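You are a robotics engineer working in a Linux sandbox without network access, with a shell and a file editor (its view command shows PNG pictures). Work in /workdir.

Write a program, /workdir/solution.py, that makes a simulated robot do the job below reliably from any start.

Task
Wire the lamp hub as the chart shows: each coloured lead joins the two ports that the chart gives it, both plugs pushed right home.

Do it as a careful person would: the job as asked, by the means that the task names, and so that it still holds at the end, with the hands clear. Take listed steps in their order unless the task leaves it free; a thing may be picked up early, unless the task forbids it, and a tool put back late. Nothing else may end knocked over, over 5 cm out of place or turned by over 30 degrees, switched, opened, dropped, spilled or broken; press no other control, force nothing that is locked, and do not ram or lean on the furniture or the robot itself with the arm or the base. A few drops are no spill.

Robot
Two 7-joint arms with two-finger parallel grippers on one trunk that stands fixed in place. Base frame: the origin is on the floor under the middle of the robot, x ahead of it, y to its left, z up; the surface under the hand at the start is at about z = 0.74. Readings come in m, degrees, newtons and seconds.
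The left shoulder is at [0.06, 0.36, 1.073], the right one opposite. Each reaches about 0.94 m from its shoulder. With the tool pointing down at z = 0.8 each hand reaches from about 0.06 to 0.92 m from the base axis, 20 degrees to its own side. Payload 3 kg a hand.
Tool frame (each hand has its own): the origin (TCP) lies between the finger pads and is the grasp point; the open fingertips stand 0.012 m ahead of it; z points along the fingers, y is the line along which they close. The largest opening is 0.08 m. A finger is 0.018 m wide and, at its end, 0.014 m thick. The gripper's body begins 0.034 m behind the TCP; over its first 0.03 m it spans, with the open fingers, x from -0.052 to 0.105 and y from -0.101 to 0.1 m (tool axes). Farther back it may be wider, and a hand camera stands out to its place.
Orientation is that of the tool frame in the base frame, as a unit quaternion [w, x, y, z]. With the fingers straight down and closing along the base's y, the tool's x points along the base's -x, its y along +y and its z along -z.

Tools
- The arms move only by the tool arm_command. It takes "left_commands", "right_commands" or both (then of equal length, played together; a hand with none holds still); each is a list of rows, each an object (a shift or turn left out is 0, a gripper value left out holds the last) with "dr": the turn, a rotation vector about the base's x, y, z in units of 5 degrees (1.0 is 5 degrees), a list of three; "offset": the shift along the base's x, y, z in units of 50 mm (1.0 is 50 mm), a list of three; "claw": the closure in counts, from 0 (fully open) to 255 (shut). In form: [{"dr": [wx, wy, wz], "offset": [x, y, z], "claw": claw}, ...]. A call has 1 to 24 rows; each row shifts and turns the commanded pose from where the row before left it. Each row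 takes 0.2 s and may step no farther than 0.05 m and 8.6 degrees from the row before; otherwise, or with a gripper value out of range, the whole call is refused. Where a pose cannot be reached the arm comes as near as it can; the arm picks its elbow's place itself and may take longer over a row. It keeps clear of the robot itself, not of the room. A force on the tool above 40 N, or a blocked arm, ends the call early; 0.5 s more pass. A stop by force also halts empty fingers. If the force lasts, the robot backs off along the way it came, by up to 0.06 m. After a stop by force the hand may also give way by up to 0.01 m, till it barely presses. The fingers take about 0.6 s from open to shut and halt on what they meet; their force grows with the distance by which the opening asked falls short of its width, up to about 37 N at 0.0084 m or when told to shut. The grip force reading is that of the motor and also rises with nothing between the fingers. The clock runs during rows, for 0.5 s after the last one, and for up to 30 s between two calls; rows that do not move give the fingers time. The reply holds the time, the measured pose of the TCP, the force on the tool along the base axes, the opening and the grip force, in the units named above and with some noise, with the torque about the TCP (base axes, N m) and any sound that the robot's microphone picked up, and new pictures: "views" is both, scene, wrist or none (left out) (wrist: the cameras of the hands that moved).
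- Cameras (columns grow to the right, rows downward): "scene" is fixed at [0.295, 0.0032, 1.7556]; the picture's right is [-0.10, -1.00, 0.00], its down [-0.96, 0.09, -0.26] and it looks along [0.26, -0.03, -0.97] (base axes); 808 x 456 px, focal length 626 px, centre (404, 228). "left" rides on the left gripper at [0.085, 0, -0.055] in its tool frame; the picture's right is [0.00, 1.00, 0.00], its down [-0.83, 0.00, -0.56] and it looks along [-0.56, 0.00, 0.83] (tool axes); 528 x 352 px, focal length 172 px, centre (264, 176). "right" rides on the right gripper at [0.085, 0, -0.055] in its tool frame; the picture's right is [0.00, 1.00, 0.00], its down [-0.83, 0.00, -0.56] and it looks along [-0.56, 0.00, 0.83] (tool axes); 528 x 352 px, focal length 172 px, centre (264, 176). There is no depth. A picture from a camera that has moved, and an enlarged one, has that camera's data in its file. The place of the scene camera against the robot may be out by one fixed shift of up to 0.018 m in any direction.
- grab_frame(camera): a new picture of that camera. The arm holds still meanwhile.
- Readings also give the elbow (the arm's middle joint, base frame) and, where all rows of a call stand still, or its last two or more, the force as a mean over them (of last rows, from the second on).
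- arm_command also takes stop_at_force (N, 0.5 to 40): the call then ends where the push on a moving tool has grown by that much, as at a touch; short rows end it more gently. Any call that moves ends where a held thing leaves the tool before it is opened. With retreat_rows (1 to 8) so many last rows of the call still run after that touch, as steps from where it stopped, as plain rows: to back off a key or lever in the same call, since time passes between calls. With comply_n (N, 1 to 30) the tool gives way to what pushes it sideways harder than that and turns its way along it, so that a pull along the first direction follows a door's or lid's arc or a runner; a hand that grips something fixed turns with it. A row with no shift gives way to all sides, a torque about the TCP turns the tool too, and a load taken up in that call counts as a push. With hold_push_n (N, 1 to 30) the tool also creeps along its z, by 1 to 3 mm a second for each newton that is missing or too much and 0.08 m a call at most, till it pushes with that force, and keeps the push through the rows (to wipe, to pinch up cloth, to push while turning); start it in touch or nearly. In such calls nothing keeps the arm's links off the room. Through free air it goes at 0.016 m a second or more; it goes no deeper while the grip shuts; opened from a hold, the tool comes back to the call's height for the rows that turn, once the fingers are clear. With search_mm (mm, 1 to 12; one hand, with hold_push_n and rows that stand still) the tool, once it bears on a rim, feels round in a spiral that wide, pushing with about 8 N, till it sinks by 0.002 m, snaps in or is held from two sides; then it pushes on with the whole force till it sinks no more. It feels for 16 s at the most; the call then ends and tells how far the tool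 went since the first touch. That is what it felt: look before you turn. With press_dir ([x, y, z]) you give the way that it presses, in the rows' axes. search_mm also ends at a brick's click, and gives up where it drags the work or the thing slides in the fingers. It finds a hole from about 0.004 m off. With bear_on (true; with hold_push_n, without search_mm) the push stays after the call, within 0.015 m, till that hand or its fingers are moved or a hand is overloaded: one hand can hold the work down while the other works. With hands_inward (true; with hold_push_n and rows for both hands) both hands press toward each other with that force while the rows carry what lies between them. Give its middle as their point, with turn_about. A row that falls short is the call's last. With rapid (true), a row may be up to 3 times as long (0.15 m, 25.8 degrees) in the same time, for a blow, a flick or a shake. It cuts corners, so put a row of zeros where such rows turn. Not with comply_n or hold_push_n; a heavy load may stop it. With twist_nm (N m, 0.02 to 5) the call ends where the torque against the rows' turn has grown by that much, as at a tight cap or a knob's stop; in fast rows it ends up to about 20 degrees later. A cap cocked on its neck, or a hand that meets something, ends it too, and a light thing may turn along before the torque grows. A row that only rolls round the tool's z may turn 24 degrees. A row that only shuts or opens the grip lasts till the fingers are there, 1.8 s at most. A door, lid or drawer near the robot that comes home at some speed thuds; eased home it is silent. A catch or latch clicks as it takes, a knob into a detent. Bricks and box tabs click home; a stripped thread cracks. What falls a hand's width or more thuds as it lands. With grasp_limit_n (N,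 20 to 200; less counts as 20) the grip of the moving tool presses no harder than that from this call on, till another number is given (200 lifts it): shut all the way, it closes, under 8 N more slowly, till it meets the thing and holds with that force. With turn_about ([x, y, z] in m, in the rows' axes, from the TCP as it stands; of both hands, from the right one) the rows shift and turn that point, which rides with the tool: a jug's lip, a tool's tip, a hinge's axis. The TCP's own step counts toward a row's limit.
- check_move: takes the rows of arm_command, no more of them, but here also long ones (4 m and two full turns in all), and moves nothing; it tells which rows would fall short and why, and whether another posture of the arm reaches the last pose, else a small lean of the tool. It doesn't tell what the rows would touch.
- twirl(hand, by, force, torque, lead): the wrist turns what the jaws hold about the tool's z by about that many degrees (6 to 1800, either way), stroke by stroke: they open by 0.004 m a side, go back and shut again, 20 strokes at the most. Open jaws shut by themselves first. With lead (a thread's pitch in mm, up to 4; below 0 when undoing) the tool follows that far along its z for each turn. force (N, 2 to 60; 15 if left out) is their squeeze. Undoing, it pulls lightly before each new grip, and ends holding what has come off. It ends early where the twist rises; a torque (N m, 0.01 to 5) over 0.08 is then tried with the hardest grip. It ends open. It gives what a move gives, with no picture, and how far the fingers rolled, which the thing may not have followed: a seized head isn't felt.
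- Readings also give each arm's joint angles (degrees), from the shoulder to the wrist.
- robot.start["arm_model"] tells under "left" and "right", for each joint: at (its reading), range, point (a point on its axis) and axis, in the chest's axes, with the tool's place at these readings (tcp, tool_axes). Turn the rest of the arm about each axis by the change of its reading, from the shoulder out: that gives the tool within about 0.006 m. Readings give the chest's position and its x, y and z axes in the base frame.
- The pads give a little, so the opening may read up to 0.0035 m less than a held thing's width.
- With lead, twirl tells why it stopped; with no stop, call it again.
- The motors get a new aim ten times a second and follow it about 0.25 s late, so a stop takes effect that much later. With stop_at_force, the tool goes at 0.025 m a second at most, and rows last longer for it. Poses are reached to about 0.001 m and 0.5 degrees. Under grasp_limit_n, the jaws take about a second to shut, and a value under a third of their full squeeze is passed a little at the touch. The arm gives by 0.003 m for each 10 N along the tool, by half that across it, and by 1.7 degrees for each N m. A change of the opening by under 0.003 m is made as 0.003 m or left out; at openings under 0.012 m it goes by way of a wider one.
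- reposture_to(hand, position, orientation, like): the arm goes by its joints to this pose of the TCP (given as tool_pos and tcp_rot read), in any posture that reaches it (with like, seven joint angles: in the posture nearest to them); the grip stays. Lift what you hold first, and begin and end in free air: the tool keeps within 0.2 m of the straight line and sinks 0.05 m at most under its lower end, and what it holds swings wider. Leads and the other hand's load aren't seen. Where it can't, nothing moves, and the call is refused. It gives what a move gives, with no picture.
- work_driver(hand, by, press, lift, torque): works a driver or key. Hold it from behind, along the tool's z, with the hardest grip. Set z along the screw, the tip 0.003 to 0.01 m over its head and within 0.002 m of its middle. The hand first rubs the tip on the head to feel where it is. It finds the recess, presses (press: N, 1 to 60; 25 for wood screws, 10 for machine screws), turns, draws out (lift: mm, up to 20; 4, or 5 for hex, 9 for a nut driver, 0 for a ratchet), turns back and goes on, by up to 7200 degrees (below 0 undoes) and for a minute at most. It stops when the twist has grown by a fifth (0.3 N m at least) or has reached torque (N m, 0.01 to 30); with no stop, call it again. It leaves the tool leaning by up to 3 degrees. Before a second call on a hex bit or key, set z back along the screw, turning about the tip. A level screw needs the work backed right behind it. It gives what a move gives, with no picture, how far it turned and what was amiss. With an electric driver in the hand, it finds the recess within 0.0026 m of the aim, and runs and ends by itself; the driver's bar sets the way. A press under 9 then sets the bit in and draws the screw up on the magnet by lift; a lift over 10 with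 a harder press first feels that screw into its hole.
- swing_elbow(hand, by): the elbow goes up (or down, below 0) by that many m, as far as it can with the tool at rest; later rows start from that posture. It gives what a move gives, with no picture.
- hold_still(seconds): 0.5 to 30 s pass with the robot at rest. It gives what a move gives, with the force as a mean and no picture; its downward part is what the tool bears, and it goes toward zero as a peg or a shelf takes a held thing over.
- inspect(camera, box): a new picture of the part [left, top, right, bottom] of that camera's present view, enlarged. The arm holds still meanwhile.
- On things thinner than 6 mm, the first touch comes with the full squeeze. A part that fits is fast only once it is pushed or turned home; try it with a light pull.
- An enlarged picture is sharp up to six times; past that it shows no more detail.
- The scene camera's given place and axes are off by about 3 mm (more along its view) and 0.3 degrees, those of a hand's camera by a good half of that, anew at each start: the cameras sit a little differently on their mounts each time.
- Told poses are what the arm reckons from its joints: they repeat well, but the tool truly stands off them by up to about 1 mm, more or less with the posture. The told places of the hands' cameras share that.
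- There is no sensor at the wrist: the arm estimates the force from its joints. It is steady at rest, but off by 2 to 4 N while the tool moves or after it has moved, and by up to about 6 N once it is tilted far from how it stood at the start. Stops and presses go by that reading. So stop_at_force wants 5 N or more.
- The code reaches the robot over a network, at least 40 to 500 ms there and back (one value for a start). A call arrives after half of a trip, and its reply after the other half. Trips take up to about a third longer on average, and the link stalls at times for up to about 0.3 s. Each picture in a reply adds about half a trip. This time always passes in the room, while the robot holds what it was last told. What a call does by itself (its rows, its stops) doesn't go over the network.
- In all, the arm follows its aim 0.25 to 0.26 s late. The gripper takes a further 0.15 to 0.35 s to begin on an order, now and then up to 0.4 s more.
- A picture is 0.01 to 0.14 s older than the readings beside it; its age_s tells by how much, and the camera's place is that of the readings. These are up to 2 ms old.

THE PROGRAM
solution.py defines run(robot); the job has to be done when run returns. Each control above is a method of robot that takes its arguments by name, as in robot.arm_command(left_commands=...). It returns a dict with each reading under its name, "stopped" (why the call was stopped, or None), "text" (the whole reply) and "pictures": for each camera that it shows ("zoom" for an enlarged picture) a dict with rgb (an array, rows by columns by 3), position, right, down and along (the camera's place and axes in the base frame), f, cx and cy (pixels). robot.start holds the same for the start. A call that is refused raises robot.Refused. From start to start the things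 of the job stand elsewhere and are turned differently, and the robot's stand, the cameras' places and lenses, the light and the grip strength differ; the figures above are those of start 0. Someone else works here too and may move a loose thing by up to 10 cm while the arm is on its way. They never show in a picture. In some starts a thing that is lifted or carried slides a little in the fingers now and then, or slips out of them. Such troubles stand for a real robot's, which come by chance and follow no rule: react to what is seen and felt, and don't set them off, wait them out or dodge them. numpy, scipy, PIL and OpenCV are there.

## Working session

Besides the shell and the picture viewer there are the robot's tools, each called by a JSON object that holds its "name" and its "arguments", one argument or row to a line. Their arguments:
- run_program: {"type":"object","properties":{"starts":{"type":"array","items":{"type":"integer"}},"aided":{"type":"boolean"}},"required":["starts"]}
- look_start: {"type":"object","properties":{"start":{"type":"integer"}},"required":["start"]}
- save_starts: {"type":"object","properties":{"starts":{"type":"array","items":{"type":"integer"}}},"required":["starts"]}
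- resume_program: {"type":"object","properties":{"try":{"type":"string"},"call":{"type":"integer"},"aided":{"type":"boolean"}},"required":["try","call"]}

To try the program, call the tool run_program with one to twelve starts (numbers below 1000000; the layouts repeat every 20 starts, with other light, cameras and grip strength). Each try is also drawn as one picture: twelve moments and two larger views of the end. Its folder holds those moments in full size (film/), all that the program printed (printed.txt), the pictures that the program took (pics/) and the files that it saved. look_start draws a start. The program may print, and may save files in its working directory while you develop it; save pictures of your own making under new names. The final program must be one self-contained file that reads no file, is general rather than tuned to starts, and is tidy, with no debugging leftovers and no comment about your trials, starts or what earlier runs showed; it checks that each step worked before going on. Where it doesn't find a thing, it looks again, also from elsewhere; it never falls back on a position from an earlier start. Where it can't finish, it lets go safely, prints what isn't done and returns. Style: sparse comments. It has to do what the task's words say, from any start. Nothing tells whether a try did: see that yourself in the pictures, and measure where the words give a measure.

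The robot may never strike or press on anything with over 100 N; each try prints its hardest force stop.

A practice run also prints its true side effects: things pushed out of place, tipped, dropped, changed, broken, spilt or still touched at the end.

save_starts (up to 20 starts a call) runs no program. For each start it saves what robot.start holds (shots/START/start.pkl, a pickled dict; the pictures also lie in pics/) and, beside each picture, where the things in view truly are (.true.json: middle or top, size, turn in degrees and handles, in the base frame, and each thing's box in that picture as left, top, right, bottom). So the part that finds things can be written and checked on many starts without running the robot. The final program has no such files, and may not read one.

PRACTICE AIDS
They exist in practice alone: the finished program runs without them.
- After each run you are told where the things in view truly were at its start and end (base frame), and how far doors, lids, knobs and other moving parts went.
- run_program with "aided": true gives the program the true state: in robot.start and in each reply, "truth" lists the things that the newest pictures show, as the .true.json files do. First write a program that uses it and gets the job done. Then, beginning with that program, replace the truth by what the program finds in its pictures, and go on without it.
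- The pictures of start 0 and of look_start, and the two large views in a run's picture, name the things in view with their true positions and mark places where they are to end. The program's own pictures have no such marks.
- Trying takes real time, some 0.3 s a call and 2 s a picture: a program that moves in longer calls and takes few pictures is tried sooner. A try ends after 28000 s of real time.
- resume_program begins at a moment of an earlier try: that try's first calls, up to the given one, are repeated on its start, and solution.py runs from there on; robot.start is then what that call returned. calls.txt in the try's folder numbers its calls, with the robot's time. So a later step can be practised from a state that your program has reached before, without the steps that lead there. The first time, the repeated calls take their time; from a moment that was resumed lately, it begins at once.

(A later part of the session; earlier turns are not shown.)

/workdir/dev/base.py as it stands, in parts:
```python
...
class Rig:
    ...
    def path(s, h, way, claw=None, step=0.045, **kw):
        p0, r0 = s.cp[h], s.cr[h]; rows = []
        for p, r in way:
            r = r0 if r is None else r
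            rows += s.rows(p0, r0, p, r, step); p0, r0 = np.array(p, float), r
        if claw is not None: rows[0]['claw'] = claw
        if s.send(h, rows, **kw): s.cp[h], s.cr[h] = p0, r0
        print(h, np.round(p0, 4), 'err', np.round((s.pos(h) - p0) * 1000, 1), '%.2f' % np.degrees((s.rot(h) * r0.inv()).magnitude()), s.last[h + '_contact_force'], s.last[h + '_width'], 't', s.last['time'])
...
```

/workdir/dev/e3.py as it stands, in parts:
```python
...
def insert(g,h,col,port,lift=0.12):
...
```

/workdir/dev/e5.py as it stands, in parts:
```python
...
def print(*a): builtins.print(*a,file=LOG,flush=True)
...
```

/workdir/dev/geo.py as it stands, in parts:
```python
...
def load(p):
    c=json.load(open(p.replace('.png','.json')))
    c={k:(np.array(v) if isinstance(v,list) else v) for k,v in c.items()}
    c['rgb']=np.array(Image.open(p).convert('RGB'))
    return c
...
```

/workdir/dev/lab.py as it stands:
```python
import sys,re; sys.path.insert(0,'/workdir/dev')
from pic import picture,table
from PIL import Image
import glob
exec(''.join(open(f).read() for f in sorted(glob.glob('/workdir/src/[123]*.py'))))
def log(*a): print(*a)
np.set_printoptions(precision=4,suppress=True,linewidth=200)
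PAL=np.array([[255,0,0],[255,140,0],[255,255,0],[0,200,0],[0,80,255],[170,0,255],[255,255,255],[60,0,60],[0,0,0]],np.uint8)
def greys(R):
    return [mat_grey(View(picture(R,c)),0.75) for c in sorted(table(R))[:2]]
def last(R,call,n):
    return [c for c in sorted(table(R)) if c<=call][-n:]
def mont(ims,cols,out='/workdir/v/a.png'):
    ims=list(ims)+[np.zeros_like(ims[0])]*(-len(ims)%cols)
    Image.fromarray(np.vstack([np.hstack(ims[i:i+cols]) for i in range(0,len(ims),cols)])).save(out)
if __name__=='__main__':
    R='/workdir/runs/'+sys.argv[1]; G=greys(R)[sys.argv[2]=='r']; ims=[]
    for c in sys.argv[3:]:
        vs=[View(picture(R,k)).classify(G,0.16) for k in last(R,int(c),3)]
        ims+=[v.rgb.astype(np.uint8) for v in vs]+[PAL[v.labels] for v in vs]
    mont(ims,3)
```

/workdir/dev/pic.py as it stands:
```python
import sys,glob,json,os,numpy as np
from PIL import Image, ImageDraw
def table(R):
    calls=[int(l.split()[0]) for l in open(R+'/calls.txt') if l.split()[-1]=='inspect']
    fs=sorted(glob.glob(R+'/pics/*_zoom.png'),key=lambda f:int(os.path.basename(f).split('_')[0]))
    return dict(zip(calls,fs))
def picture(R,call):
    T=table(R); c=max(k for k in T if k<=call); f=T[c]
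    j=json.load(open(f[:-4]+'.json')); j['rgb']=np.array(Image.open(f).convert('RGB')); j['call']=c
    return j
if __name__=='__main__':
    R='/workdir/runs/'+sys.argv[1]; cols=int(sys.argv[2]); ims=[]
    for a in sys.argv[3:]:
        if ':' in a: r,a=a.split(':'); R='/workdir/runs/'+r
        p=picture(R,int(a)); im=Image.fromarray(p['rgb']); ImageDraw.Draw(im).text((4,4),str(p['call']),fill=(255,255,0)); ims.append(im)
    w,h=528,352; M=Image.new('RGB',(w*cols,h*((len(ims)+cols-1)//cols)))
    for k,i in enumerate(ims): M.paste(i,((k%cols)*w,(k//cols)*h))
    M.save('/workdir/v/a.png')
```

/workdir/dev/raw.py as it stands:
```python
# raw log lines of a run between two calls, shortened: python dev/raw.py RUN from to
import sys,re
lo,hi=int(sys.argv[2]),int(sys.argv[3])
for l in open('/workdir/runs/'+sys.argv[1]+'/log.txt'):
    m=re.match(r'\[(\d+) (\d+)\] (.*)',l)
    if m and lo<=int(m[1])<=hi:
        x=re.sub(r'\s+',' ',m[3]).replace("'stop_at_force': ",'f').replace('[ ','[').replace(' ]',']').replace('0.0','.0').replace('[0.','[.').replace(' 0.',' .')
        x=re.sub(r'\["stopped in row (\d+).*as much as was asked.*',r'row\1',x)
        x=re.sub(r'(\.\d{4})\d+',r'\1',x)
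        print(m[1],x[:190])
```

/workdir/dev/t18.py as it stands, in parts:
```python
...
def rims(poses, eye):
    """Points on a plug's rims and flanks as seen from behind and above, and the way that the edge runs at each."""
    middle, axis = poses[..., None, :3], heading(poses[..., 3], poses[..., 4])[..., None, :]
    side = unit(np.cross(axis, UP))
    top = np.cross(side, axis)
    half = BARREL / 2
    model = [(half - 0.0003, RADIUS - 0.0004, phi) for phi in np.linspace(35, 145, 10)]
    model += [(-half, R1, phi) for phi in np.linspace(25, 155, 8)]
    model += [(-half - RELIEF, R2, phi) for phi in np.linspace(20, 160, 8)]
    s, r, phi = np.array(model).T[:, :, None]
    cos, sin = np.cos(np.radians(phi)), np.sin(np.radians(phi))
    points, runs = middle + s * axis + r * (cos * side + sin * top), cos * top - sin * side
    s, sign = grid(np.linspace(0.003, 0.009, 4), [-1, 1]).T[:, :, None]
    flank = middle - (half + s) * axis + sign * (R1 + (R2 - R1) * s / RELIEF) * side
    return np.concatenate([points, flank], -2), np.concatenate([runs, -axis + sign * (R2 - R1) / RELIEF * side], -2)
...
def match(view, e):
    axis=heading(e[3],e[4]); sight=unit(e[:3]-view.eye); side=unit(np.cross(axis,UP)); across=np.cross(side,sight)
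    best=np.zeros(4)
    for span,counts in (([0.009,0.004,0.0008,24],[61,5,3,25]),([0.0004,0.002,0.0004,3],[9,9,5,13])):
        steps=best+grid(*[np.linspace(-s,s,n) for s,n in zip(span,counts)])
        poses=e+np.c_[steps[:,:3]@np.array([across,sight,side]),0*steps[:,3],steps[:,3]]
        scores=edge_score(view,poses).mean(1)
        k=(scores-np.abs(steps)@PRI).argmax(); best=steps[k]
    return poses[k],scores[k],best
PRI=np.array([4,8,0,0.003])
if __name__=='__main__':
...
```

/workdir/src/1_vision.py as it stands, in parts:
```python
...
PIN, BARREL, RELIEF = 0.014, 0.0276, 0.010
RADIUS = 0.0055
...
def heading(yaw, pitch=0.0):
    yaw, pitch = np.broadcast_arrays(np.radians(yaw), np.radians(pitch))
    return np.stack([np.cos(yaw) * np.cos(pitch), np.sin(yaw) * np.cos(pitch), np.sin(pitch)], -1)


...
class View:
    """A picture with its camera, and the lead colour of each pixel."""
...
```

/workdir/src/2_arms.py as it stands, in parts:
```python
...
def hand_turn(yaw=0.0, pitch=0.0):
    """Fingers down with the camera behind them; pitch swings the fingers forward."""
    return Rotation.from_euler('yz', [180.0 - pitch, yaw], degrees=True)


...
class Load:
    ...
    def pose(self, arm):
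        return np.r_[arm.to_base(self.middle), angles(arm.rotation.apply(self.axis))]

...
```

View /workdir/v/a.png

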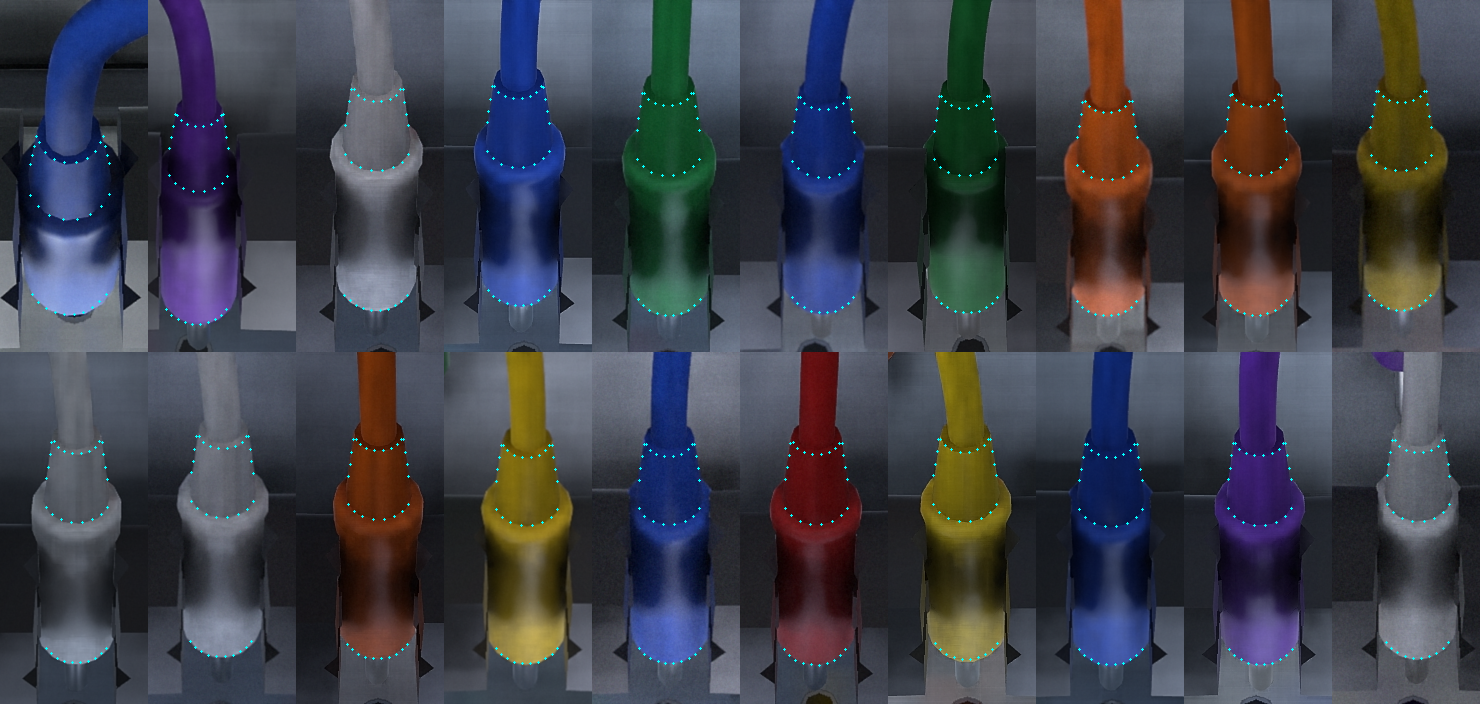

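```bash
cd /workdir && python dev/t18.py 293 out
```

```text
126/k0610 blu [ 1.4  0.   0.4  2.  81.4  0.4  1.3]
126/k0810 pur [ 2.3  0.   0.2  0.  66.9  1.4  1.9]
121/k0072 yel [  8.9   0.   -0.8 -22.   38.3   5.4   7.1]
125/k0747 pur [-1.4  0.5  0.2 -1.  84.2 -0.4 -1.4]
122/k0209 whi [ 1.  -1.  -1.2 -5.5 66.8 -0.2  1.4]
106/k0155 whi [ 1.2 -1.  -1.2 -6.  42.6 -0.1  1.6]
126/k0492 ora [ 1.6  0.  -0.4  0.  89.1  1.   1.2]
132/k0621 blu [ 0.6 -2.  -0.2  4.5 68.4 -1.7  1.3]
126/k0163 whi [ 0.8  0.  -1.2 -4.5 63.1  0.4  0.6]
126/k0610 blu [ 1.4  0.   0.4  2.  81.4  0.4  1.3]
111/k0402 gre [ 0.4  2.   0.4  5.5 77.1  2.  -0.6]
126/k0072 yel [ -0.9  -1.5  -0.8 -19.   31.4  -1.8   0.2]
106/k0731 pur [ 1.4  2.   0.  -1.  81.2  2.4  0. ]
123/k0167 whi [-4.8  1.  -0.8  2.  19.5 -2.1 -4.4]
127/k0479 ora [ 1.8  0.5  0.   0.5 85.5  1.5  1.2]
124/k0154 whi [ 1.1  0.   0.2 -5.  65.8  0.6  0.9]
127/k0114 yel [ 1.3  1.5 -0.2  0.  83.4  2.   0.2]
126/k0810 pur [ 2.3  0.   0.2  0.  66.9  1.4  1.9]
129/k0154 whi [ 0.9 -1.   1.2 -7.5 33.1 -0.3  1.3]
median [ 0.   0.   0.  -0.5 81.5  0.   0. ] sd [0.8 0.8 0.4 2.  8.1 0.8 0.8] mad [0.4 0.  0.3 0.8 4.6 0.5 0.5] t 0.21393100932493048
```

View /workdir/v/a.png

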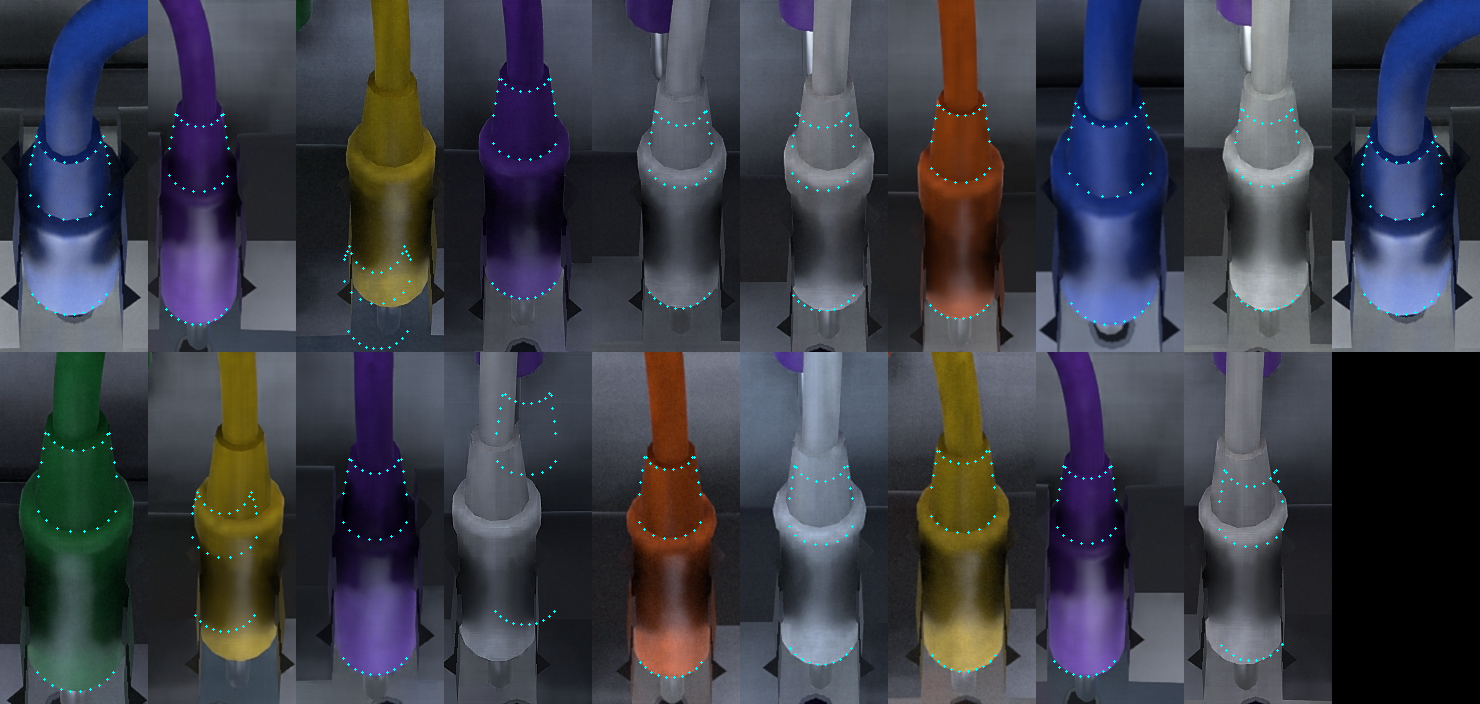

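```bash
cd /workdir && python - <<'E'
s=open('dev/t18.py').read()
s=s.replace("""    s, r, phi = np.array(model).T""","""    model += [(0.0003 - half, RADIUS - 0.0006, phi) for phi in (-18, -32, -148, -162)]
    s, r, phi = np.array(model).T""")
s=s.replace("(([0.009,0.004,0.0008,24],[61,5,3,25]),([0.0004,0.002,0.0004,3],[9,9,5,13]))","(([0.009,0,0.003,21],[61,1,21,22]),([0.0005,0.004,0.0003,4],[11,9,7,17]))")
s=s.replace("PRI=np.array([4,8,0,0.003])","PRI=np.array([8,15,5,0.008])")
open('dev/t18.py','w').write(s)
E
python dev/t18.py 293 out
```

```text
126/k0610 blu [ 1.4  1.   0.5  2.  80.1  1.4  1. ]
126/k0810 pur [ 2.3  0.   0.2  0.  66.   1.4  1.9]
125/k0747 pur [-1.4  0.   0.2 -1.  83.9 -0.8 -1.1]
126/k0492 ora [ 1.6  0.  -0.4  0.  88.4  1.   1.2]
132/k0621 blu [ 0.8  0.  -0.2  5.5 69.6  0.3  0.8]
126/k0610 blu [ 1.4  1.   0.5  2.  80.1  1.4  1. ]
111/k0402 gre [ 0.3  0.   0.4  4.5 78.1  0.1  0.3]
106/k0731 pur [ 1.4  0.   0.1 -1.5 80.7  0.8  1.2]
127/k0479 ora [ 1.7  0.  -0.1  0.  85.4  1.   1.4]
126/k0810 pur [ 2.3  0.   0.2  0.  66.   1.4  1.9]
median [ 0.   0.   0.  -0.5 82.3  0.   0. ] sd [0.5 0.4 0.5 0.9 4.4 0.4 0.5] mad [0.4 0.  0.3 0.8 4.3 0.3 0.4] t 0.3618045847294694
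```

View /workdir/v/a.png

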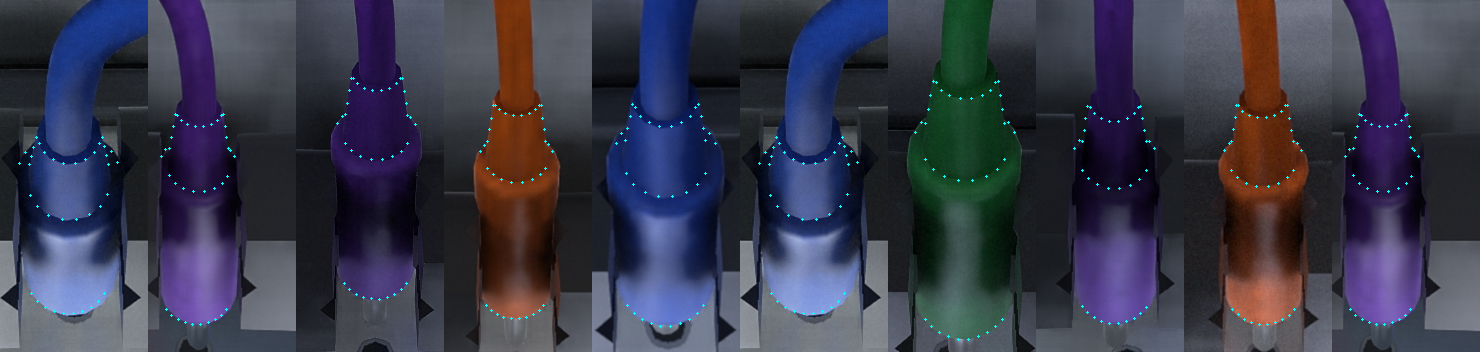

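```bash
cd /workdir && cat > dev/t19.py <<'E'
import sys; sys.path.insert(0,'/workdir/dev')
from t18 import *
d=pickle.load(open('/workdir/runs/012_start126/k0610_held.pkl','rb')); v=View(d['view']); e=d['expected']; R=Rotation.from_quat(d['rotation'])
old=e+np.array([-4.707e-3,-.166e-3,-.773e-3,.7,-17.11]); new=match(v,e)[0]
def tool(p): return R.inv().apply(p[:3]+(BARREL/2+PIN)*heading(p[3],p[4])-d['position'])
T=hand_turn(0,17.9+17.1)
print('tip new-old at contact pose',T.apply(tool(new)-tool(old))*1e3,' expected-old',T.apply(tool(e)-tool(old))*1e3)
fs=sorted(glob.glob('/workdir/runs/01[02]*/k*_held.pkl')); random.seed(2); random.shuffle(fs); rng=np.random.default_rng(0); out=[]
for f in fs[:120]:
    d=pickle.load(open(f,'rb')); v=View(d['view']); e=d['expected']; p0,s0,b0=match(v,e)
    dl=np.array([rng.uniform(-.007,.007),0,rng.uniform(-.003,.003),0,rng.uniform(-15,15)])
    p,s,b=match(v,e+dl); tip=lambda q:q[:3]+.0278*heading(q[3],q[4])
    out.append(np.r_[(tip(p)-tip(p0))*1e3,p[4]-p0[4],100*s,(tip(e+dl)-tip(p0))*1e3])
out=np.array(out); print('sd',out.std(0)); print(out[(np.abs(out[:,2])>2.5)|(np.abs(out[:,3])>5)])
E
python dev/t19.py
```

```text
tip new-old at contact pose [ 3.7 -0.7 12.6]  expected-old [ 3.  -0.2 10.3]
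sd [2.6 0.1 1.2 2.1 5.3 4.2 0.5 4.8]
[[ -4.8  -0.2   4.2   2.4  56.3  -6.5  -0.2   2.5]
 [  5.6  -0.   -5.8 -17.3  65.9   5.4  -0.4  -5. ]]
```

```bash
cd /workdir && python dev/raw.py 012_start126 666 692 | cut -c1-200; python dev/raw.py 012_start123 962 982 | cut -c1-200; python dev/pic.py 012_start126 3 669 671 673 012_start123:965 967 972
```

```text
666 hub at [.3033 -6.6989 .2] score .97
666 loose blue [((0.93), -164, 107, -81), ((0.84), -166, 110, -83), ((0.75), -10, 121, 44), ((0.62), 142, 20, 16), ((0.56), -98, 139, -73)]
666 MOVE blue (-164, 107, -81) right port 10 cost 2.7
667  > left at [.4212 .5491 1.0008] F [-0.7 1.1 .4] w .0 
668  > right at [.5903 .0019 .8505] F [.2 -1.1 2.4] w .0 
670  > right at [.5918 -.0982 .8509] F [-1.1 -1.7 .8] w .0 
672  > right at [.6467 -.0473 .8511] F [-2. -1.3 -0.7] w .0 
673 study blue rough [.5805 -.0767 .7562 -81.3333 .] fit [.577 -.0816 .7574 -79.1232 -7.3128]
673 grasp Grasp(position=([.5614, -.0325, .7637]), yaw=(-48.2306), pitch=(.0), opening=(.0165), kind='cord') cost 58.8 cord 14 d .111
674  > right at [.5617 -.032 .8465] F [-0.9 . .5] w .0 
675  > right {f10} at [.5621 -.0315 .8142] F [.4 .3 .9] w .0 
676  > right {f9} at [.5602 -.0341 .7776] F [2.6 -1. .] w .0 
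677  > right at [.5602 -.034 .7776] F [2.5 -1. -0.2] w .017 
678  > right {f10} at [.5602 -.0338 .7638] F [.1 .4 .6] w .017 
679  > right at [.5602 -.0338 .7639] F [.2 .5 .4] w .0032 
679 gripped .0032 Load(colour='blue', middle=([-.0468, -.0195, .0063]), axis=([-0.8495, -0.5125, .1252]), kind='cord') z .0002
679 drag [-54.8341 98.1954 -0.]
680  > right {f8} at [.5347 .0157 .7725] F [3.2 .1 1.5] w .0032 STOP row8
681  > right at [.5355 .0158 .7736] F [.3 .5 -0.1] w .02 
682  > right at [.5353 .0144 .8436] F [11. -0.2 -5.5] w .0204 
682 NOTE hooked [11. -0.2 -5.5]
683  > right at [.5471 .0155 .8588] F [.8 1.3 -1.7] w .0199 
684  > right at [.5403 -.0166 .8988] F [-0.9 -1.9 .2] w .0 STOP ['stopped in row 4 (right hand): the force on the tool passed its limit at 41 N (the readings are from after the stop); the comman
684 SETBACK the right hand was stopped: stopped in row 4 (right hand): the force on the tool passed its limit at 41 N (the readings are from after the stop); the commanded pose is now the measur
685  > right at [.6076 -.0808 .9686] F [. .6 -0.2] w .0 
686 unwound right [42. 18. -16. 110. 6. 52. 22.] [29. 18. -2. 111. 1. 52. 26.] [-.0001 .0004 .]
687  > left at [.6024 .2578 .9715] F [-2.4 -0.2 .3] w .0 
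689 hub at [-24.3194 27.6118 5.5] score .57
690  > right at [.5904 -0.1121 .9709] F [-1.6 -1. .2] w .0 
691  > left at [.5533 .2235 .9713] F [-1.5 .4 1.5] w .0 
962 hub at [-0.7005 -5.7038 .1] score .95
962 loose purple [((0.79), 79, 79, -11), ((0.68), 51, 38, -2), ((0.65), 51, 39, -31), ((0.62), 89, 134, 144), ((0.62), 94, 27, 10)]
962 MOVE purple (79, 79, -11) left port 0 cost 1.3
963  > right at [.4204 -0.5497 1.0014] F [2.1 -1.3 -0.3] w .0 
964  > left at [.4867 .0559 .8487] F [-0.9 .4 .8] w .0 
966  > left at [.4882 -.0438 .8487] F [-0.6 .3 1.2] w .0 
968  > left at [.5424 .0061 .8485] F [-0.3 -1.2 -2.] w .0 
969 study purple rough [.5007 . .7557 -10.6667 .] fit [.5379 -.0279 .7547 -37.7627 .0193]
969 grasp Grasp(position=([.5361, -.0284, .7652]), yaw=(-2.7627), pitch=(15.0), opening=(.0360), kind='barrel') cost 37.2 cord 14 d .043
970  > left at [.5366 -.0271 .8434] F [1.2 .6 -0.9] w .0 
971  > left {f10} at [.5364 -.0273 .8138] F [1.4 -2.5 .1] w .0 
972 last look [-0.3068 .2364 -.0258 -0.2109 -.0091] share .77
973  > left {f9} at [.5357 -.0277 .7776] F [-0.8 -4.3 1.3] w .0 
974  > left at [.5341 -.0315 .7801] F [-4.2 -8.4 6.] w .0272 
975  > left {f10} at [.5343 -.0316 .78] F [-0.4 -0.9 3.3] w .0282 STOP row4
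975 SETBACK the fingers met something beside the purple plug
976  > left at [.5343 -.0316 .7799] F [-0.1 -1. 3.5] w .0282 
977  > left at [.5352 -.0294 .8315] F [9.6 -4.2 -21.9] w .0282 
977 NOTE hooked [9.6 -4.2 -21.9]
978  > left at [.549 -.0301 .8452] F [4.5 5.1 -24.5] w .0289 
978 NOTE hooked [4.5 5.1 -24.5]
979  > left at [.5577 -.0233 .8582] F [6.1 -6. -31.6] w .0279 
979 NOTE hooked [6.1 -6. -31.6]
980  > left at [.5627 -.0268 .861] F [3. -3. -5.7] w .0282 STOP ['stopped in row 1 (left hand): the force on the tool passed its limit at 46 N (the readings are from after the stop); the command
981  > left at [.4993 .0924 .9716] F [.7 .2 .4] w .0 ['heard: pop']
982  > right at [.5022 -0.2495 .9705] F [1.3 -1.3 .8] w .0 
```

View /workdir/v/a.png

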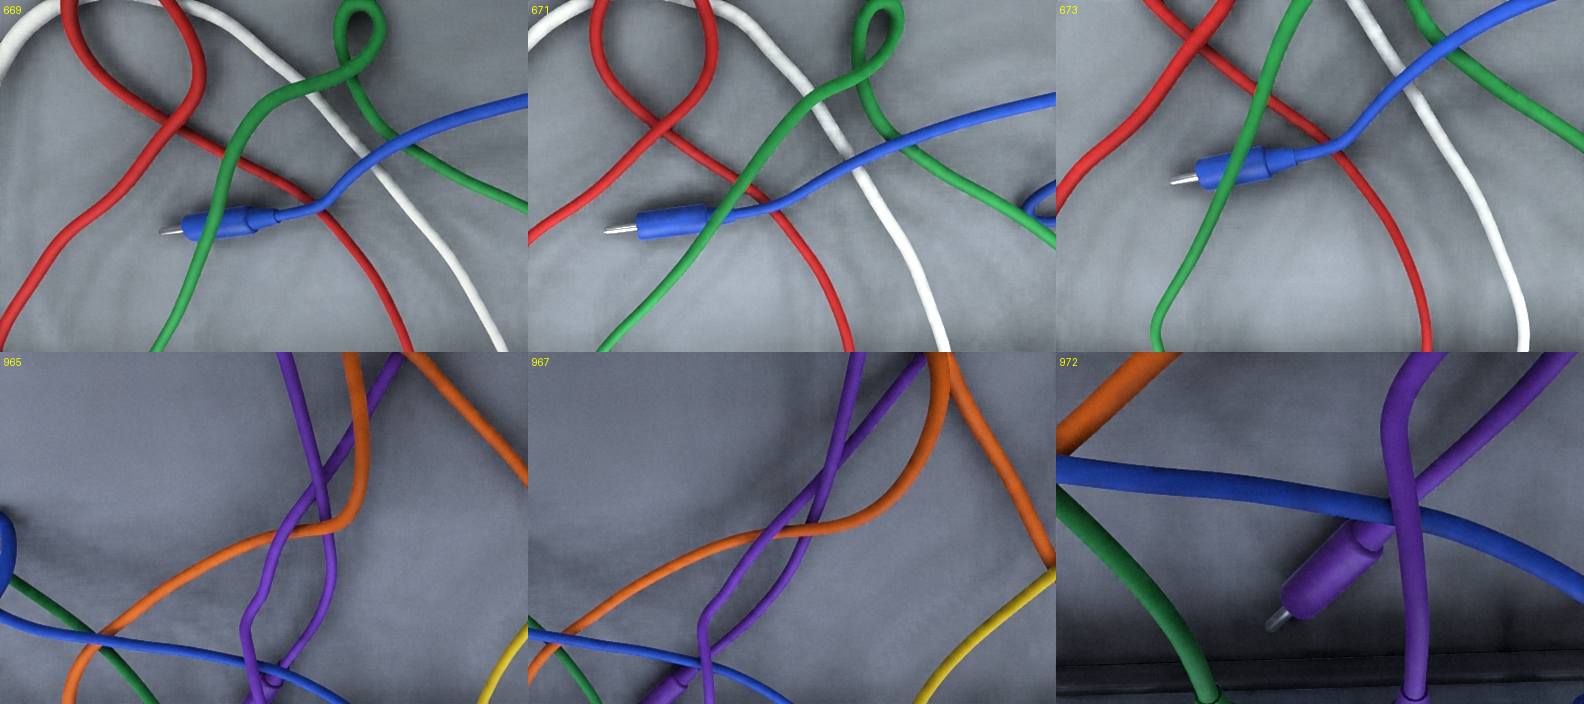

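```bash
cd /workdir
sed -n '678,686p' runs/012_start126/calls.txt; cat > solution.py <<'E'
import numpy as np
from scipy.spatial.transform import Rotation
def run(robot):
    def go(side, d, dr=(0,0,0), n=None, **kw):
        d=np.array(d,float); dr=np.array(dr,float); n=n or int(max(np.linalg.norm(d)/0.04,np.linalg.norm(dr)/7))+1
        r=robot.arm_command(**{side+'_commands':[{'offset':(d/n/0.05).tolist(),'dr':(dr/n/5).tolist()}]*n},**kw)
        print(side,r[side+'_tool_pos'],r[side+'_contact_force'],r[side+'_width'],r['stopped']); return r
    s=robot.start
    print(s['left_tool_pos'],s['right_tool_pos'],s['right_tcp_rot'],s['right_contact_force'])
    robot.grab_frame(camera='right')
    robot.inspect(camera='right',box=[204,170,324,250])
    p=np.array(s['right_tool_pos'])
    go('left',p+[0.0,0.24,0.03]-np.array(s['left_tool_pos']),[0,0,-80])
    go('left',[0,0,0],Rotation.from_euler('z',-80,degrees=True).apply([0,-35,0]))
    robot.grab_frame(camera='left')
    robot.inspect(camera='left',box=[174,100,354,220])
E
```

```text
678 1100.7 s arm_command
679 1101.7 s arm_command
680 1105.3 s arm_command
681 1107.4 s arm_command
682 1109.0 s arm_command
683 1109.8 s arm_command
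684 1111.1 s arm_command
685 1112.7 s arm_command
686 1114.0 s reposture_to
```

{"name": "resume_program", "arguments": {
  "try": "012_start126",
  "call": 682
}}

```text
start 126: the program ran to its end; ended at 1115 s after 6 calls; force stops 0; side effects: hub green lead is still touched; picture: runs/013_start126/film.png
truly, at the start (base frame, m): yellow lead middle [0.494, -0.03, 0.752]; yellow jack plug middle [0.619, -0.004, 0.755], turned -89.0 degrees; yellow jack plug middle [0.62, -0.052, 0.755], turned -89.0 degrees; blue lead middle [0.488, 0.41, 0.752]; blue jack plug middle [0.613, 0.436, 0.755], turned -89.0 degrees; blue jack plug middle [0.614, 0.388, 0.755], turned -89.0 degrees; purple lead middle [0.497, -0.25, 0.752]; purple jack plug middle [0.622, -0.224, 0.755], turned -89.0 degrees; purple jack plug middle [0.623, -0.272, 0.755], turned -89.0 degrees; green lead middle [0.491, 0.19, 0.752]; green jack plug middle [0.616, 0.216, 0.755], turned -89.0 degrees; green jack plug middle [0.617, 0.168, 0.755], turned -89.0 degrees; orange lead middle [0.489, 0.3, 0.752]; orange jack plug middle [0.615, 0.326, 0.755], turned -89.0 degrees; orange jack plug middle [0.616, 0.278, 0.755], turned -89.0 degrees; white lead middle [0.495, -0.14, 0.752]
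truly, at the end (base frame, m): yellow lead middle [0.557, 0.277, 0.776]; yellow jack plug middle [0.67, 0.233, 0.786], turned -90.0 degrees; blue lead middle [0.553, 0.092, 0.8]; blue jack plug middle [0.67, 0.193, 0.786], turned -89.0 degrees; blue jack plug middle [0.553, -0.042, 0.763], turned -19.0 degrees; purple lead middle [0.499, -0.25, 0.752]; purple jack plug middle [0.625, -0.224, 0.755], turned -89.0 degrees; purple jack plug middle [0.626, -0.272, 0.755], turned -89.0 degrees; green lead middle [0.569, -0.003, 0.811]; green jack plug middle [0.671, 0.113, 0.786], turned -87.0 degrees; green jack plug middle [0.675, -0.116, 0.786], turned -91.0 degrees; orange lead middle [0.563, 0.188, 0.784]; orange jack plug middle [0.672, 0.073, 0.786], turned -89.0 degrees; orange jack plug middle [0.669, 0.303, 0.786], turned 91.0 degrees; white lead middle [0.568, -0.086, 0.769]; white jack plug middle [0.674, 0.033, 0.786], turned -89.0 degrees
[0.4214, 0.5488, 1.0009] [0.5353, 0.0143, 0.8435] [0.001, 0.412, 0.911, 0.0] [11.0, -0.2, -5.5]
left [0.5338, 0.2557, 0.8744] [-0.8, 1.2, -1.5] 0.0 None
left [0.5346, 0.256, 0.8743] [-1.3, -0.2, -2.9] 0.0 None
```

```bash
cd /workdir && ls runs/013_start126/pics | tail -12; python - <<'E'
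import glob,os
from PIL import Image
fs=sorted(glob.glob('/workdir/runs/013_start126/pics/*.png'),key=lambda f:int(os.path.basename(f).split('_')[0]))[-4:]
M=Image.new('RGB',(1056,704))
for k,f in enumerate(fs): M.paste(Image.open(f),((k%2)*528,(k//2)*352))
M.save('/workdir/v/a.png')
E
```

```text
740_right.json
740_right.png
741_zoom.json
741_zoom.png
744_left.json
744_left.png
745_zoom.json
745_zoom.png
```

View /workdir/v/a.png

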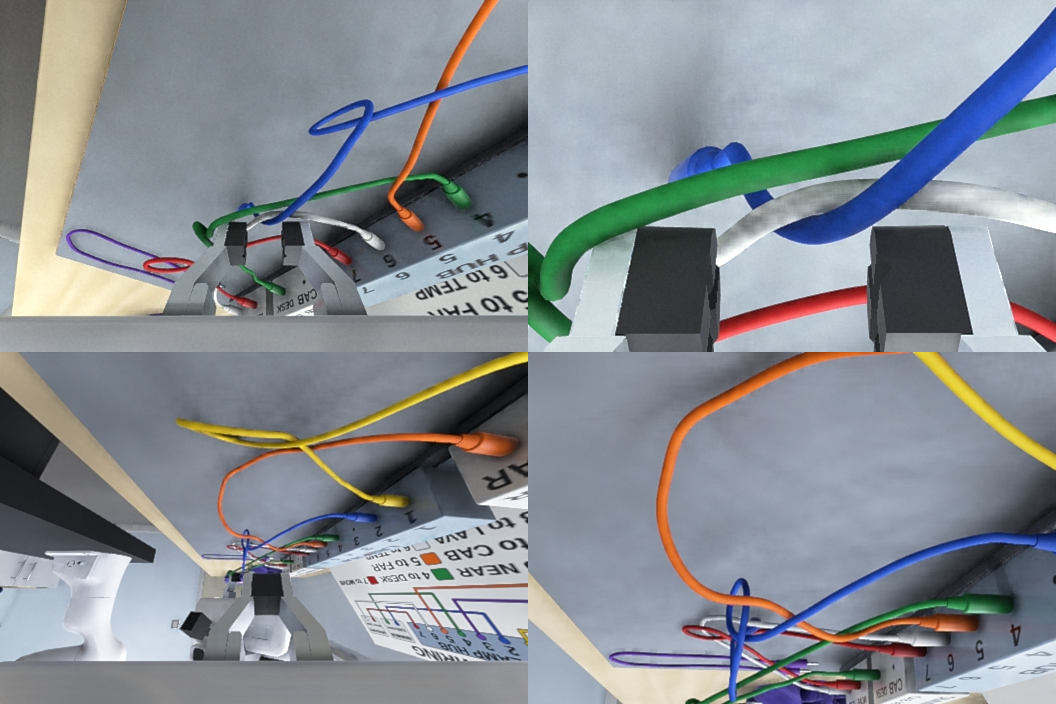

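```bash
cd /workdir && cat > dev/xhead.py <<'E'
import numpy as np
from scipy.spatial.transform import Rotation
def run(robot):
    def go(side, d, dr=(0,0,0), n=None, claw=None, **kw):
        d=np.array(d,float); dr=np.array(dr,float); n=n or int(max(np.linalg.norm(d)/0.04,np.linalg.norm(dr)/7))+1
        rows=[{'offset':(d/n/0.05).tolist(),'dr':(dr/n/5).tolist()}]*n
        if claw is not None: rows[0]={**rows[0],'claw':claw}
        r=robot.arm_command(**{side+'_commands':rows},**kw)
        print(side,r[side+'_tool_pos'],r[side+'_contact_force'],r[side+'_width'],(r['stopped'] or '')[:50]); return r
    s=robot.start
E
cat > dev/last.py <<'E'
import glob,os,sys
from PIL import Image
R=sorted(glob.glob('/workdir/runs/*'))[-1] if len(sys.argv)<4 else '/workdir/runs/'+sys.argv[3]; n,c=int(sys.argv[1]),int(sys.argv[2])
fs=sorted(glob.glob(R+'/pics/*.png'),key=lambda f:int(os.path.basename(f).split('_')[0]))[-n:]
M=Image.new('RGB',(528*c,352*((n+c-1)//c)))
for k,f in enumerate(fs): M.paste(Image.open(f).resize((528,352)),((k%c)*528,(k//c)*352))
M.save('/workdir/v/a.png')
E
cat dev/xhead.py - > solution.py <<'E'
    box=[170,180,300,300]
    robot.inspect(camera='right',box=box)
    p=np.array(s['right_tool_pos'])
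    go('left',p+[-0.05,0.2,0.06]-np.array(s['left_tool_pos']),[0,0,-80])
    go('left',[0,0,0],Rotation.from_euler('z',-80,degrees=True).apply([0,-10,0]))
    robot.inspect(camera='left',box=[204,200,324,280])
    go('right',[0.012,0,0])
    go('right',[0,0,0],claw=255)
    robot.inspect(camera='right',box=box)
    robot.inspect(camera='left',box=[204,200,324,280])
    go('right',[0,0,0.06],stop_at_force=6)
    robot.inspect(camera='right',box=box)
    robot.inspect(camera='left',box=[204,200,324,280])
E
```

```text
(no output)
```

{"name": "resume_program", "arguments": {
  "try": "012_start126",
  "call": 682
}}

```text
start 126: the program ran to its end; ended at 1121 s after 11 calls; force stops 0; side effects: none; picture: runs/014_start126/film.png
truly, at the start (base frame, m): yellow lead middle [0.494, -0.03, 0.752]; yellow jack plug middle [0.619, -0.004, 0.755], turned -89.0 degrees; yellow jack plug middle [0.62, -0.052, 0.755], turned -89.0 degrees; blue lead middle [0.488, 0.41, 0.752]; blue jack plug middle [0.613, 0.436, 0.755], turned -89.0 degrees; blue jack plug middle [0.614, 0.388, 0.755], turned -89.0 degrees; purple lead middle [0.497, -0.25, 0.752]; purple jack plug middle [0.622, -0.224, 0.755], turned -89.0 degrees; purple jack plug middle [0.623, -0.272, 0.755], turned -89.0 degrees; green lead middle [0.491, 0.19, 0.752]; green jack plug middle [0.616, 0.216, 0.755], turned -89.0 degrees; green jack plug middle [0.617, 0.168, 0.755], turned -89.0 degrees; orange lead middle [0.489, 0.3, 0.752]; orange jack plug middle [0.615, 0.326, 0.755], turned -89.0 degrees; orange jack plug middle [0.616, 0.278, 0.755], turned -89.0 degrees; white lead middle [0.495, -0.14, 0.752]
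truly, at the end (base frame, m): yellow lead middle [0.557, 0.277, 0.776]; yellow jack plug middle [0.668, 0.343, 0.786], turned 91.0 degrees; yellow jack plug middle [0.67, 0.233, 0.786], turned -90.0 degrees; blue lead middle [0.541, 0.095, 0.78]; blue jack plug middle [0.67, 0.193, 0.786], turned -89.0 degrees; blue jack plug middle [0.552, -0.048, 0.757], turned -68.0 degrees; purple lead middle [0.499, -0.25, 0.752]; purple jack plug middle [0.625, -0.224, 0.755], turned -89.0 degrees; purple jack plug middle [0.626, -0.272, 0.755], turned -89.0 degrees; green lead middle [0.567, -0.004, 0.769]; green jack plug middle [0.671, 0.113, 0.786], turned -87.0 degrees; green jack plug middle [0.675, -0.116, 0.786], turned -90.0 degrees; orange lead middle [0.562, 0.192, 0.776]; orange jack plug middle [0.672, 0.073, 0.786], turned -89.0 degrees; orange jack plug middle [0.669, 0.303, 0.786], turned 91.0 degrees; white lead middle [0.568, -0.085, 0.767]
left [0.484, 0.215, 0.9035] [-1.3, 0.3, -0.8] 0.0 
left [0.4833, 0.2144, 0.9035] [-2.5, 1.4, -1.5] 0.0 
right [0.5437, 0.0154, 0.8441] [-0.7, -0.6, 0.7] 0.0202 
right [0.5441, 0.0152, 0.8441] [-0.4, -0.7, 0.6] 0.0 
right [0.5441, 0.0152, 0.9045] [-0.7, 0.3, -1.4] 0.0
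```

```bash
cd /workdir && python dev/last.py 6 2
```

```text
(no output)
```

View /workdir/v/a.png

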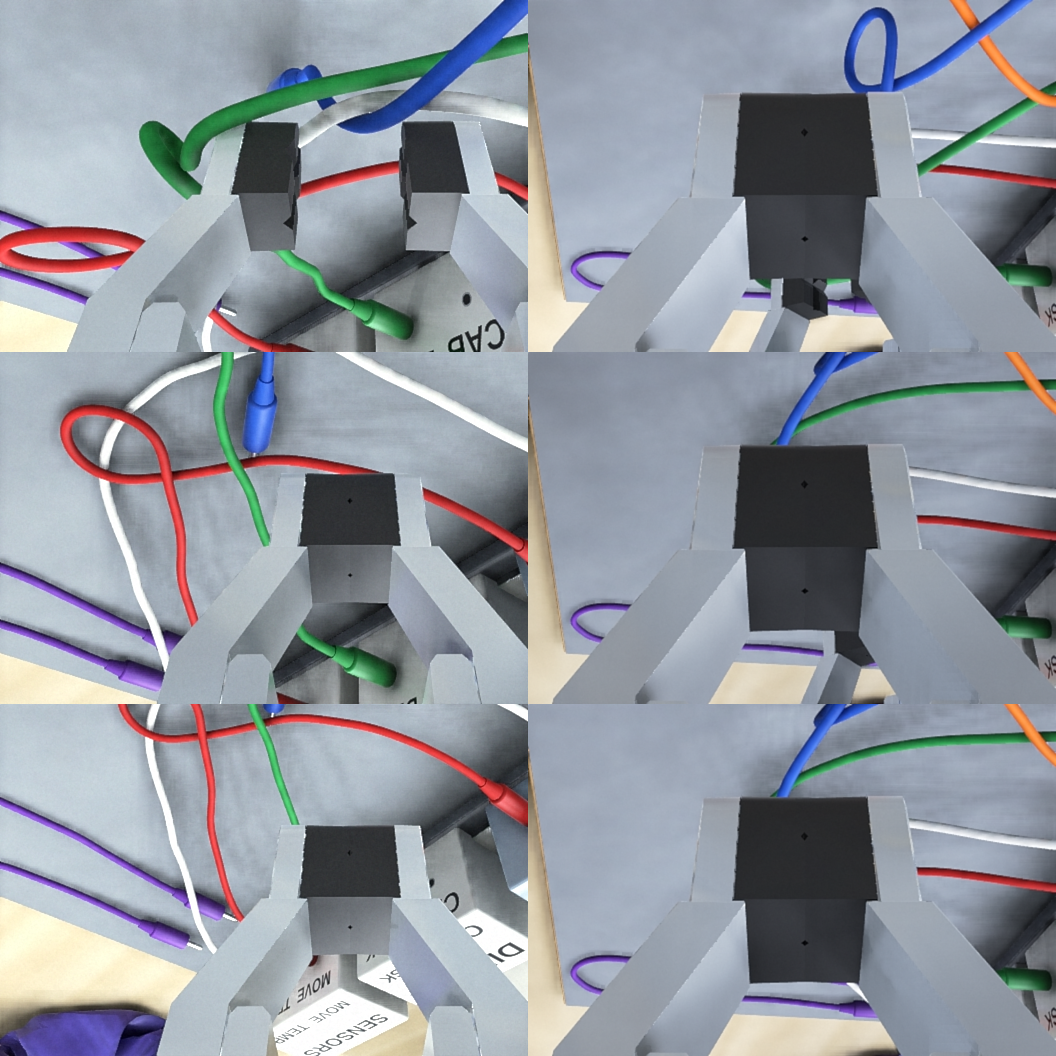

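```bash
cd /workdir
python dev/sum.py '012_start131' 0 452 | cut -c1-150; python dev/sum.py '012_start12[4789]' 300 | sed 's/ g0:.*g13:[-0-9.]*//' | cut -c1-150;  python dev/sum.py '012_start132' 300 | sed 's/ g0:.*g13:[-0-9.]*//' | cut -c1-150
```

```text
===== 012_start131
50 yellow (-139,62,0) L P3 16N g3:-0.0
98 yellow (-76,61,-36) L P1 15N g1:-0.4
142 white (-252,59,0) R P13 20N g13:-1.0
190 white (-202,57,0) R P8 !40N@210 19N g8:-0.7
238 red (-27,61,0) R P9 16N g9:-1.6
283 red (20,64,-1) R P12 13N g12:-0.5
324 green (85,62,2) L P6 miss search 10N g6:-1.3
364 green (134,62,-2) L (21,118)
388 green (15,105,-48) R P11 cord/35 got-cord
409 green (59,146,-54) R P11 {-0 -0 -0 -0 3 1.00} 21N g11:-0.4
452 orange (196,124,-176) L P7  hub at [ 0.  -4.3  0. ] score 0.97
===== 012_start124 11N g12:0.6
319 green (87,60,2) R P6 13N g6:-0.5
363 green (136,59,-2) R P11 14N g11:-0.8
407 orange (239,56,-4) L P7 cord/32 got-cord
427 orange (255,126,-8) L P7 !40N@447 11N g7:-0.2
467 orange (177,65,-8) L P2 firm/19 13N g2:-0.5
510 blue (350,65,0) L P4 11N g4:0.1
551 blue (290,65,12) L (-6,186)
575 blue (-10,181,-41) R P10 {-0 0 -0 -0 4 1.00} 16N g10:-0.7
620 purple (-360,64,0) R (-124,218) <thud@640> **a purple plug was not found@645
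650 purple (-294,71,-12) L P5 cord/36 got-cord
671 purple (-306,130,-2) L P5 18N g5:-1.1
715 purple (-59,168,-46) L P0 miss search 16N
787 1236s home all proud []
788 1239s END set()  hub at [ 0.3    -5.9995  0.1   ] score 0.97
===== 012_start127
302 green (84,63,2) R P6 21N g6:-1.8
352 green (129,64,-3) R P11 14N g11:-0.2
396 orange (239,62,2) L P7 cord/32 got-cord
416 orange (250,136,-6) L P7 7N g7:0.5
456 orange (175,67,-12) L P2 firm/24 {2 0 1 0 2 1.00} miss search 14N g2:-0.7
499 blue (350,65,0) L P4 17N g4:-0.7
547 blue (289,65,14) L (-5,184)
571 blue (-12,180,-49) R P10 {-1 -0 -0 0 2 1.00} 15N g10:-1.0
616 purple (-310,74,-4) R (-249,220) cord/31 got-cord
636 purple (-323,130,-8) R (-249,220)
660 purple (-357,71,-1) R (-11,192)
684 purple (-236,208,-72) L P5 8N g5:-0.9
726 purple (119,96,72) L P0 {1 -0 -0 0 4 1.00} 14N
798 1600s home all proud []
799 1605s END set()  hub at [-0.7 -7.3  0. ] score 0.95
===== 012_start128 g12:-0.4
309 green (83,66,-1) R P6 15N g6:-1.7
354 green (132,64,-2) R P11 12N g11:0.4
397 orange (241,64,0) L P7 cord/32 got-cord
417 orange (255,130,-3) L P7 10N g7:-0.9
459 orange (177,66,-13) L P2 firm/17 miss search 16N g2:-0.6
501 blue (350,67,0) L P4 17N g4:0.3
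544 blue (290,68,13) L (21,190)
568 blue (4,186,-35) R P10 {0 0 0 0 2 1.00} 14N g10:-0.5
615 purple (-312,75,-4) R (-279,200) cord/31 got-cord
635 purple (-328,127,-12) R (-279,202)
659 purple (-359,71,-4) R (-41,214)
683 purple (-254,185,-35) L P5 18N g5:0.3
730 purple (-25,177,-95) L P0 11N
803 1425s home all proud []
804 1429s END set()  hub at [ 0.5995 -7.301  -0.1   ] score 0.95
===== 012_start129 g12:-0.2
309 green (80,64,2) R P6 18N g6:-1.0
355 green (129,64,0) R P11 12N g11:-0.4
397 orange (241,62,0) L P7 cord/32 got-cord
418 orange (255,128,-3) L P7 15N g7:-0.6
463 orange (179,66,-8) L P2 firm/15 10N g2:-1.0
504 blue (352,64,0) L P4 {-0 0 -1 -0 4 0.92} miss search 13N g4:-1.5
550 blue (292,64,15) L (-7,184)
575 blue (-19,177,-50) R P10 12N g10:-1.6
618 purple (-359,66,0) L (-125,218)
643 purple (-301,85,-12) L P5 cord/34 got-cord
664 purple (-319,138,-6) L P5 17N g5:-0.2
708 purple (-77,256,163) L P0 firm/6 10N
782 1428s home all proud []
783 1433s END set()  hub at [ 0.6997 -5.7003  0.05  ] score 0.95
===== 012_start132 7N g12:0.0
329 green (79,65,3) R P6 16N g6:-0.9
373 green (128,64,1) R P11 18N g11:-0.0
420 orange (240,63,0) L P7 cord/33 got-cord
441 orange (251,134,-5) L P7 11N g7:0.4
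482 orange (181,72,7) L P2 firm/49 !40N@502 16N g2:-0.5
527 blue (350,65,0) L P4 !40N@547 13N g4:-1.2
572 blue (290,65,16) L (21,186)
598 blue (8,175,-41) R P10 {0 0 0 0 7 1.00} 12N g10:0.6
641 purple (-358,66,2) R (-125,220) **a purple plug was not found@666 **a purple plug was not found@671
675 purple (-299,88,-8) R (1,192) cord/36 got-cord
695 purple (-317,138,-8) R (-9,182)
719 purple (-106,200,-39) L P5 20N g5:-0.7
768 purple (23,127,-104) L P0 {-0 -0 -0 0 2 1.00} 17N
844 1459s home all proud []
845 1462s END set()  hub at [ 0.0005 -5.7    -0.1   ] score 0.96
```

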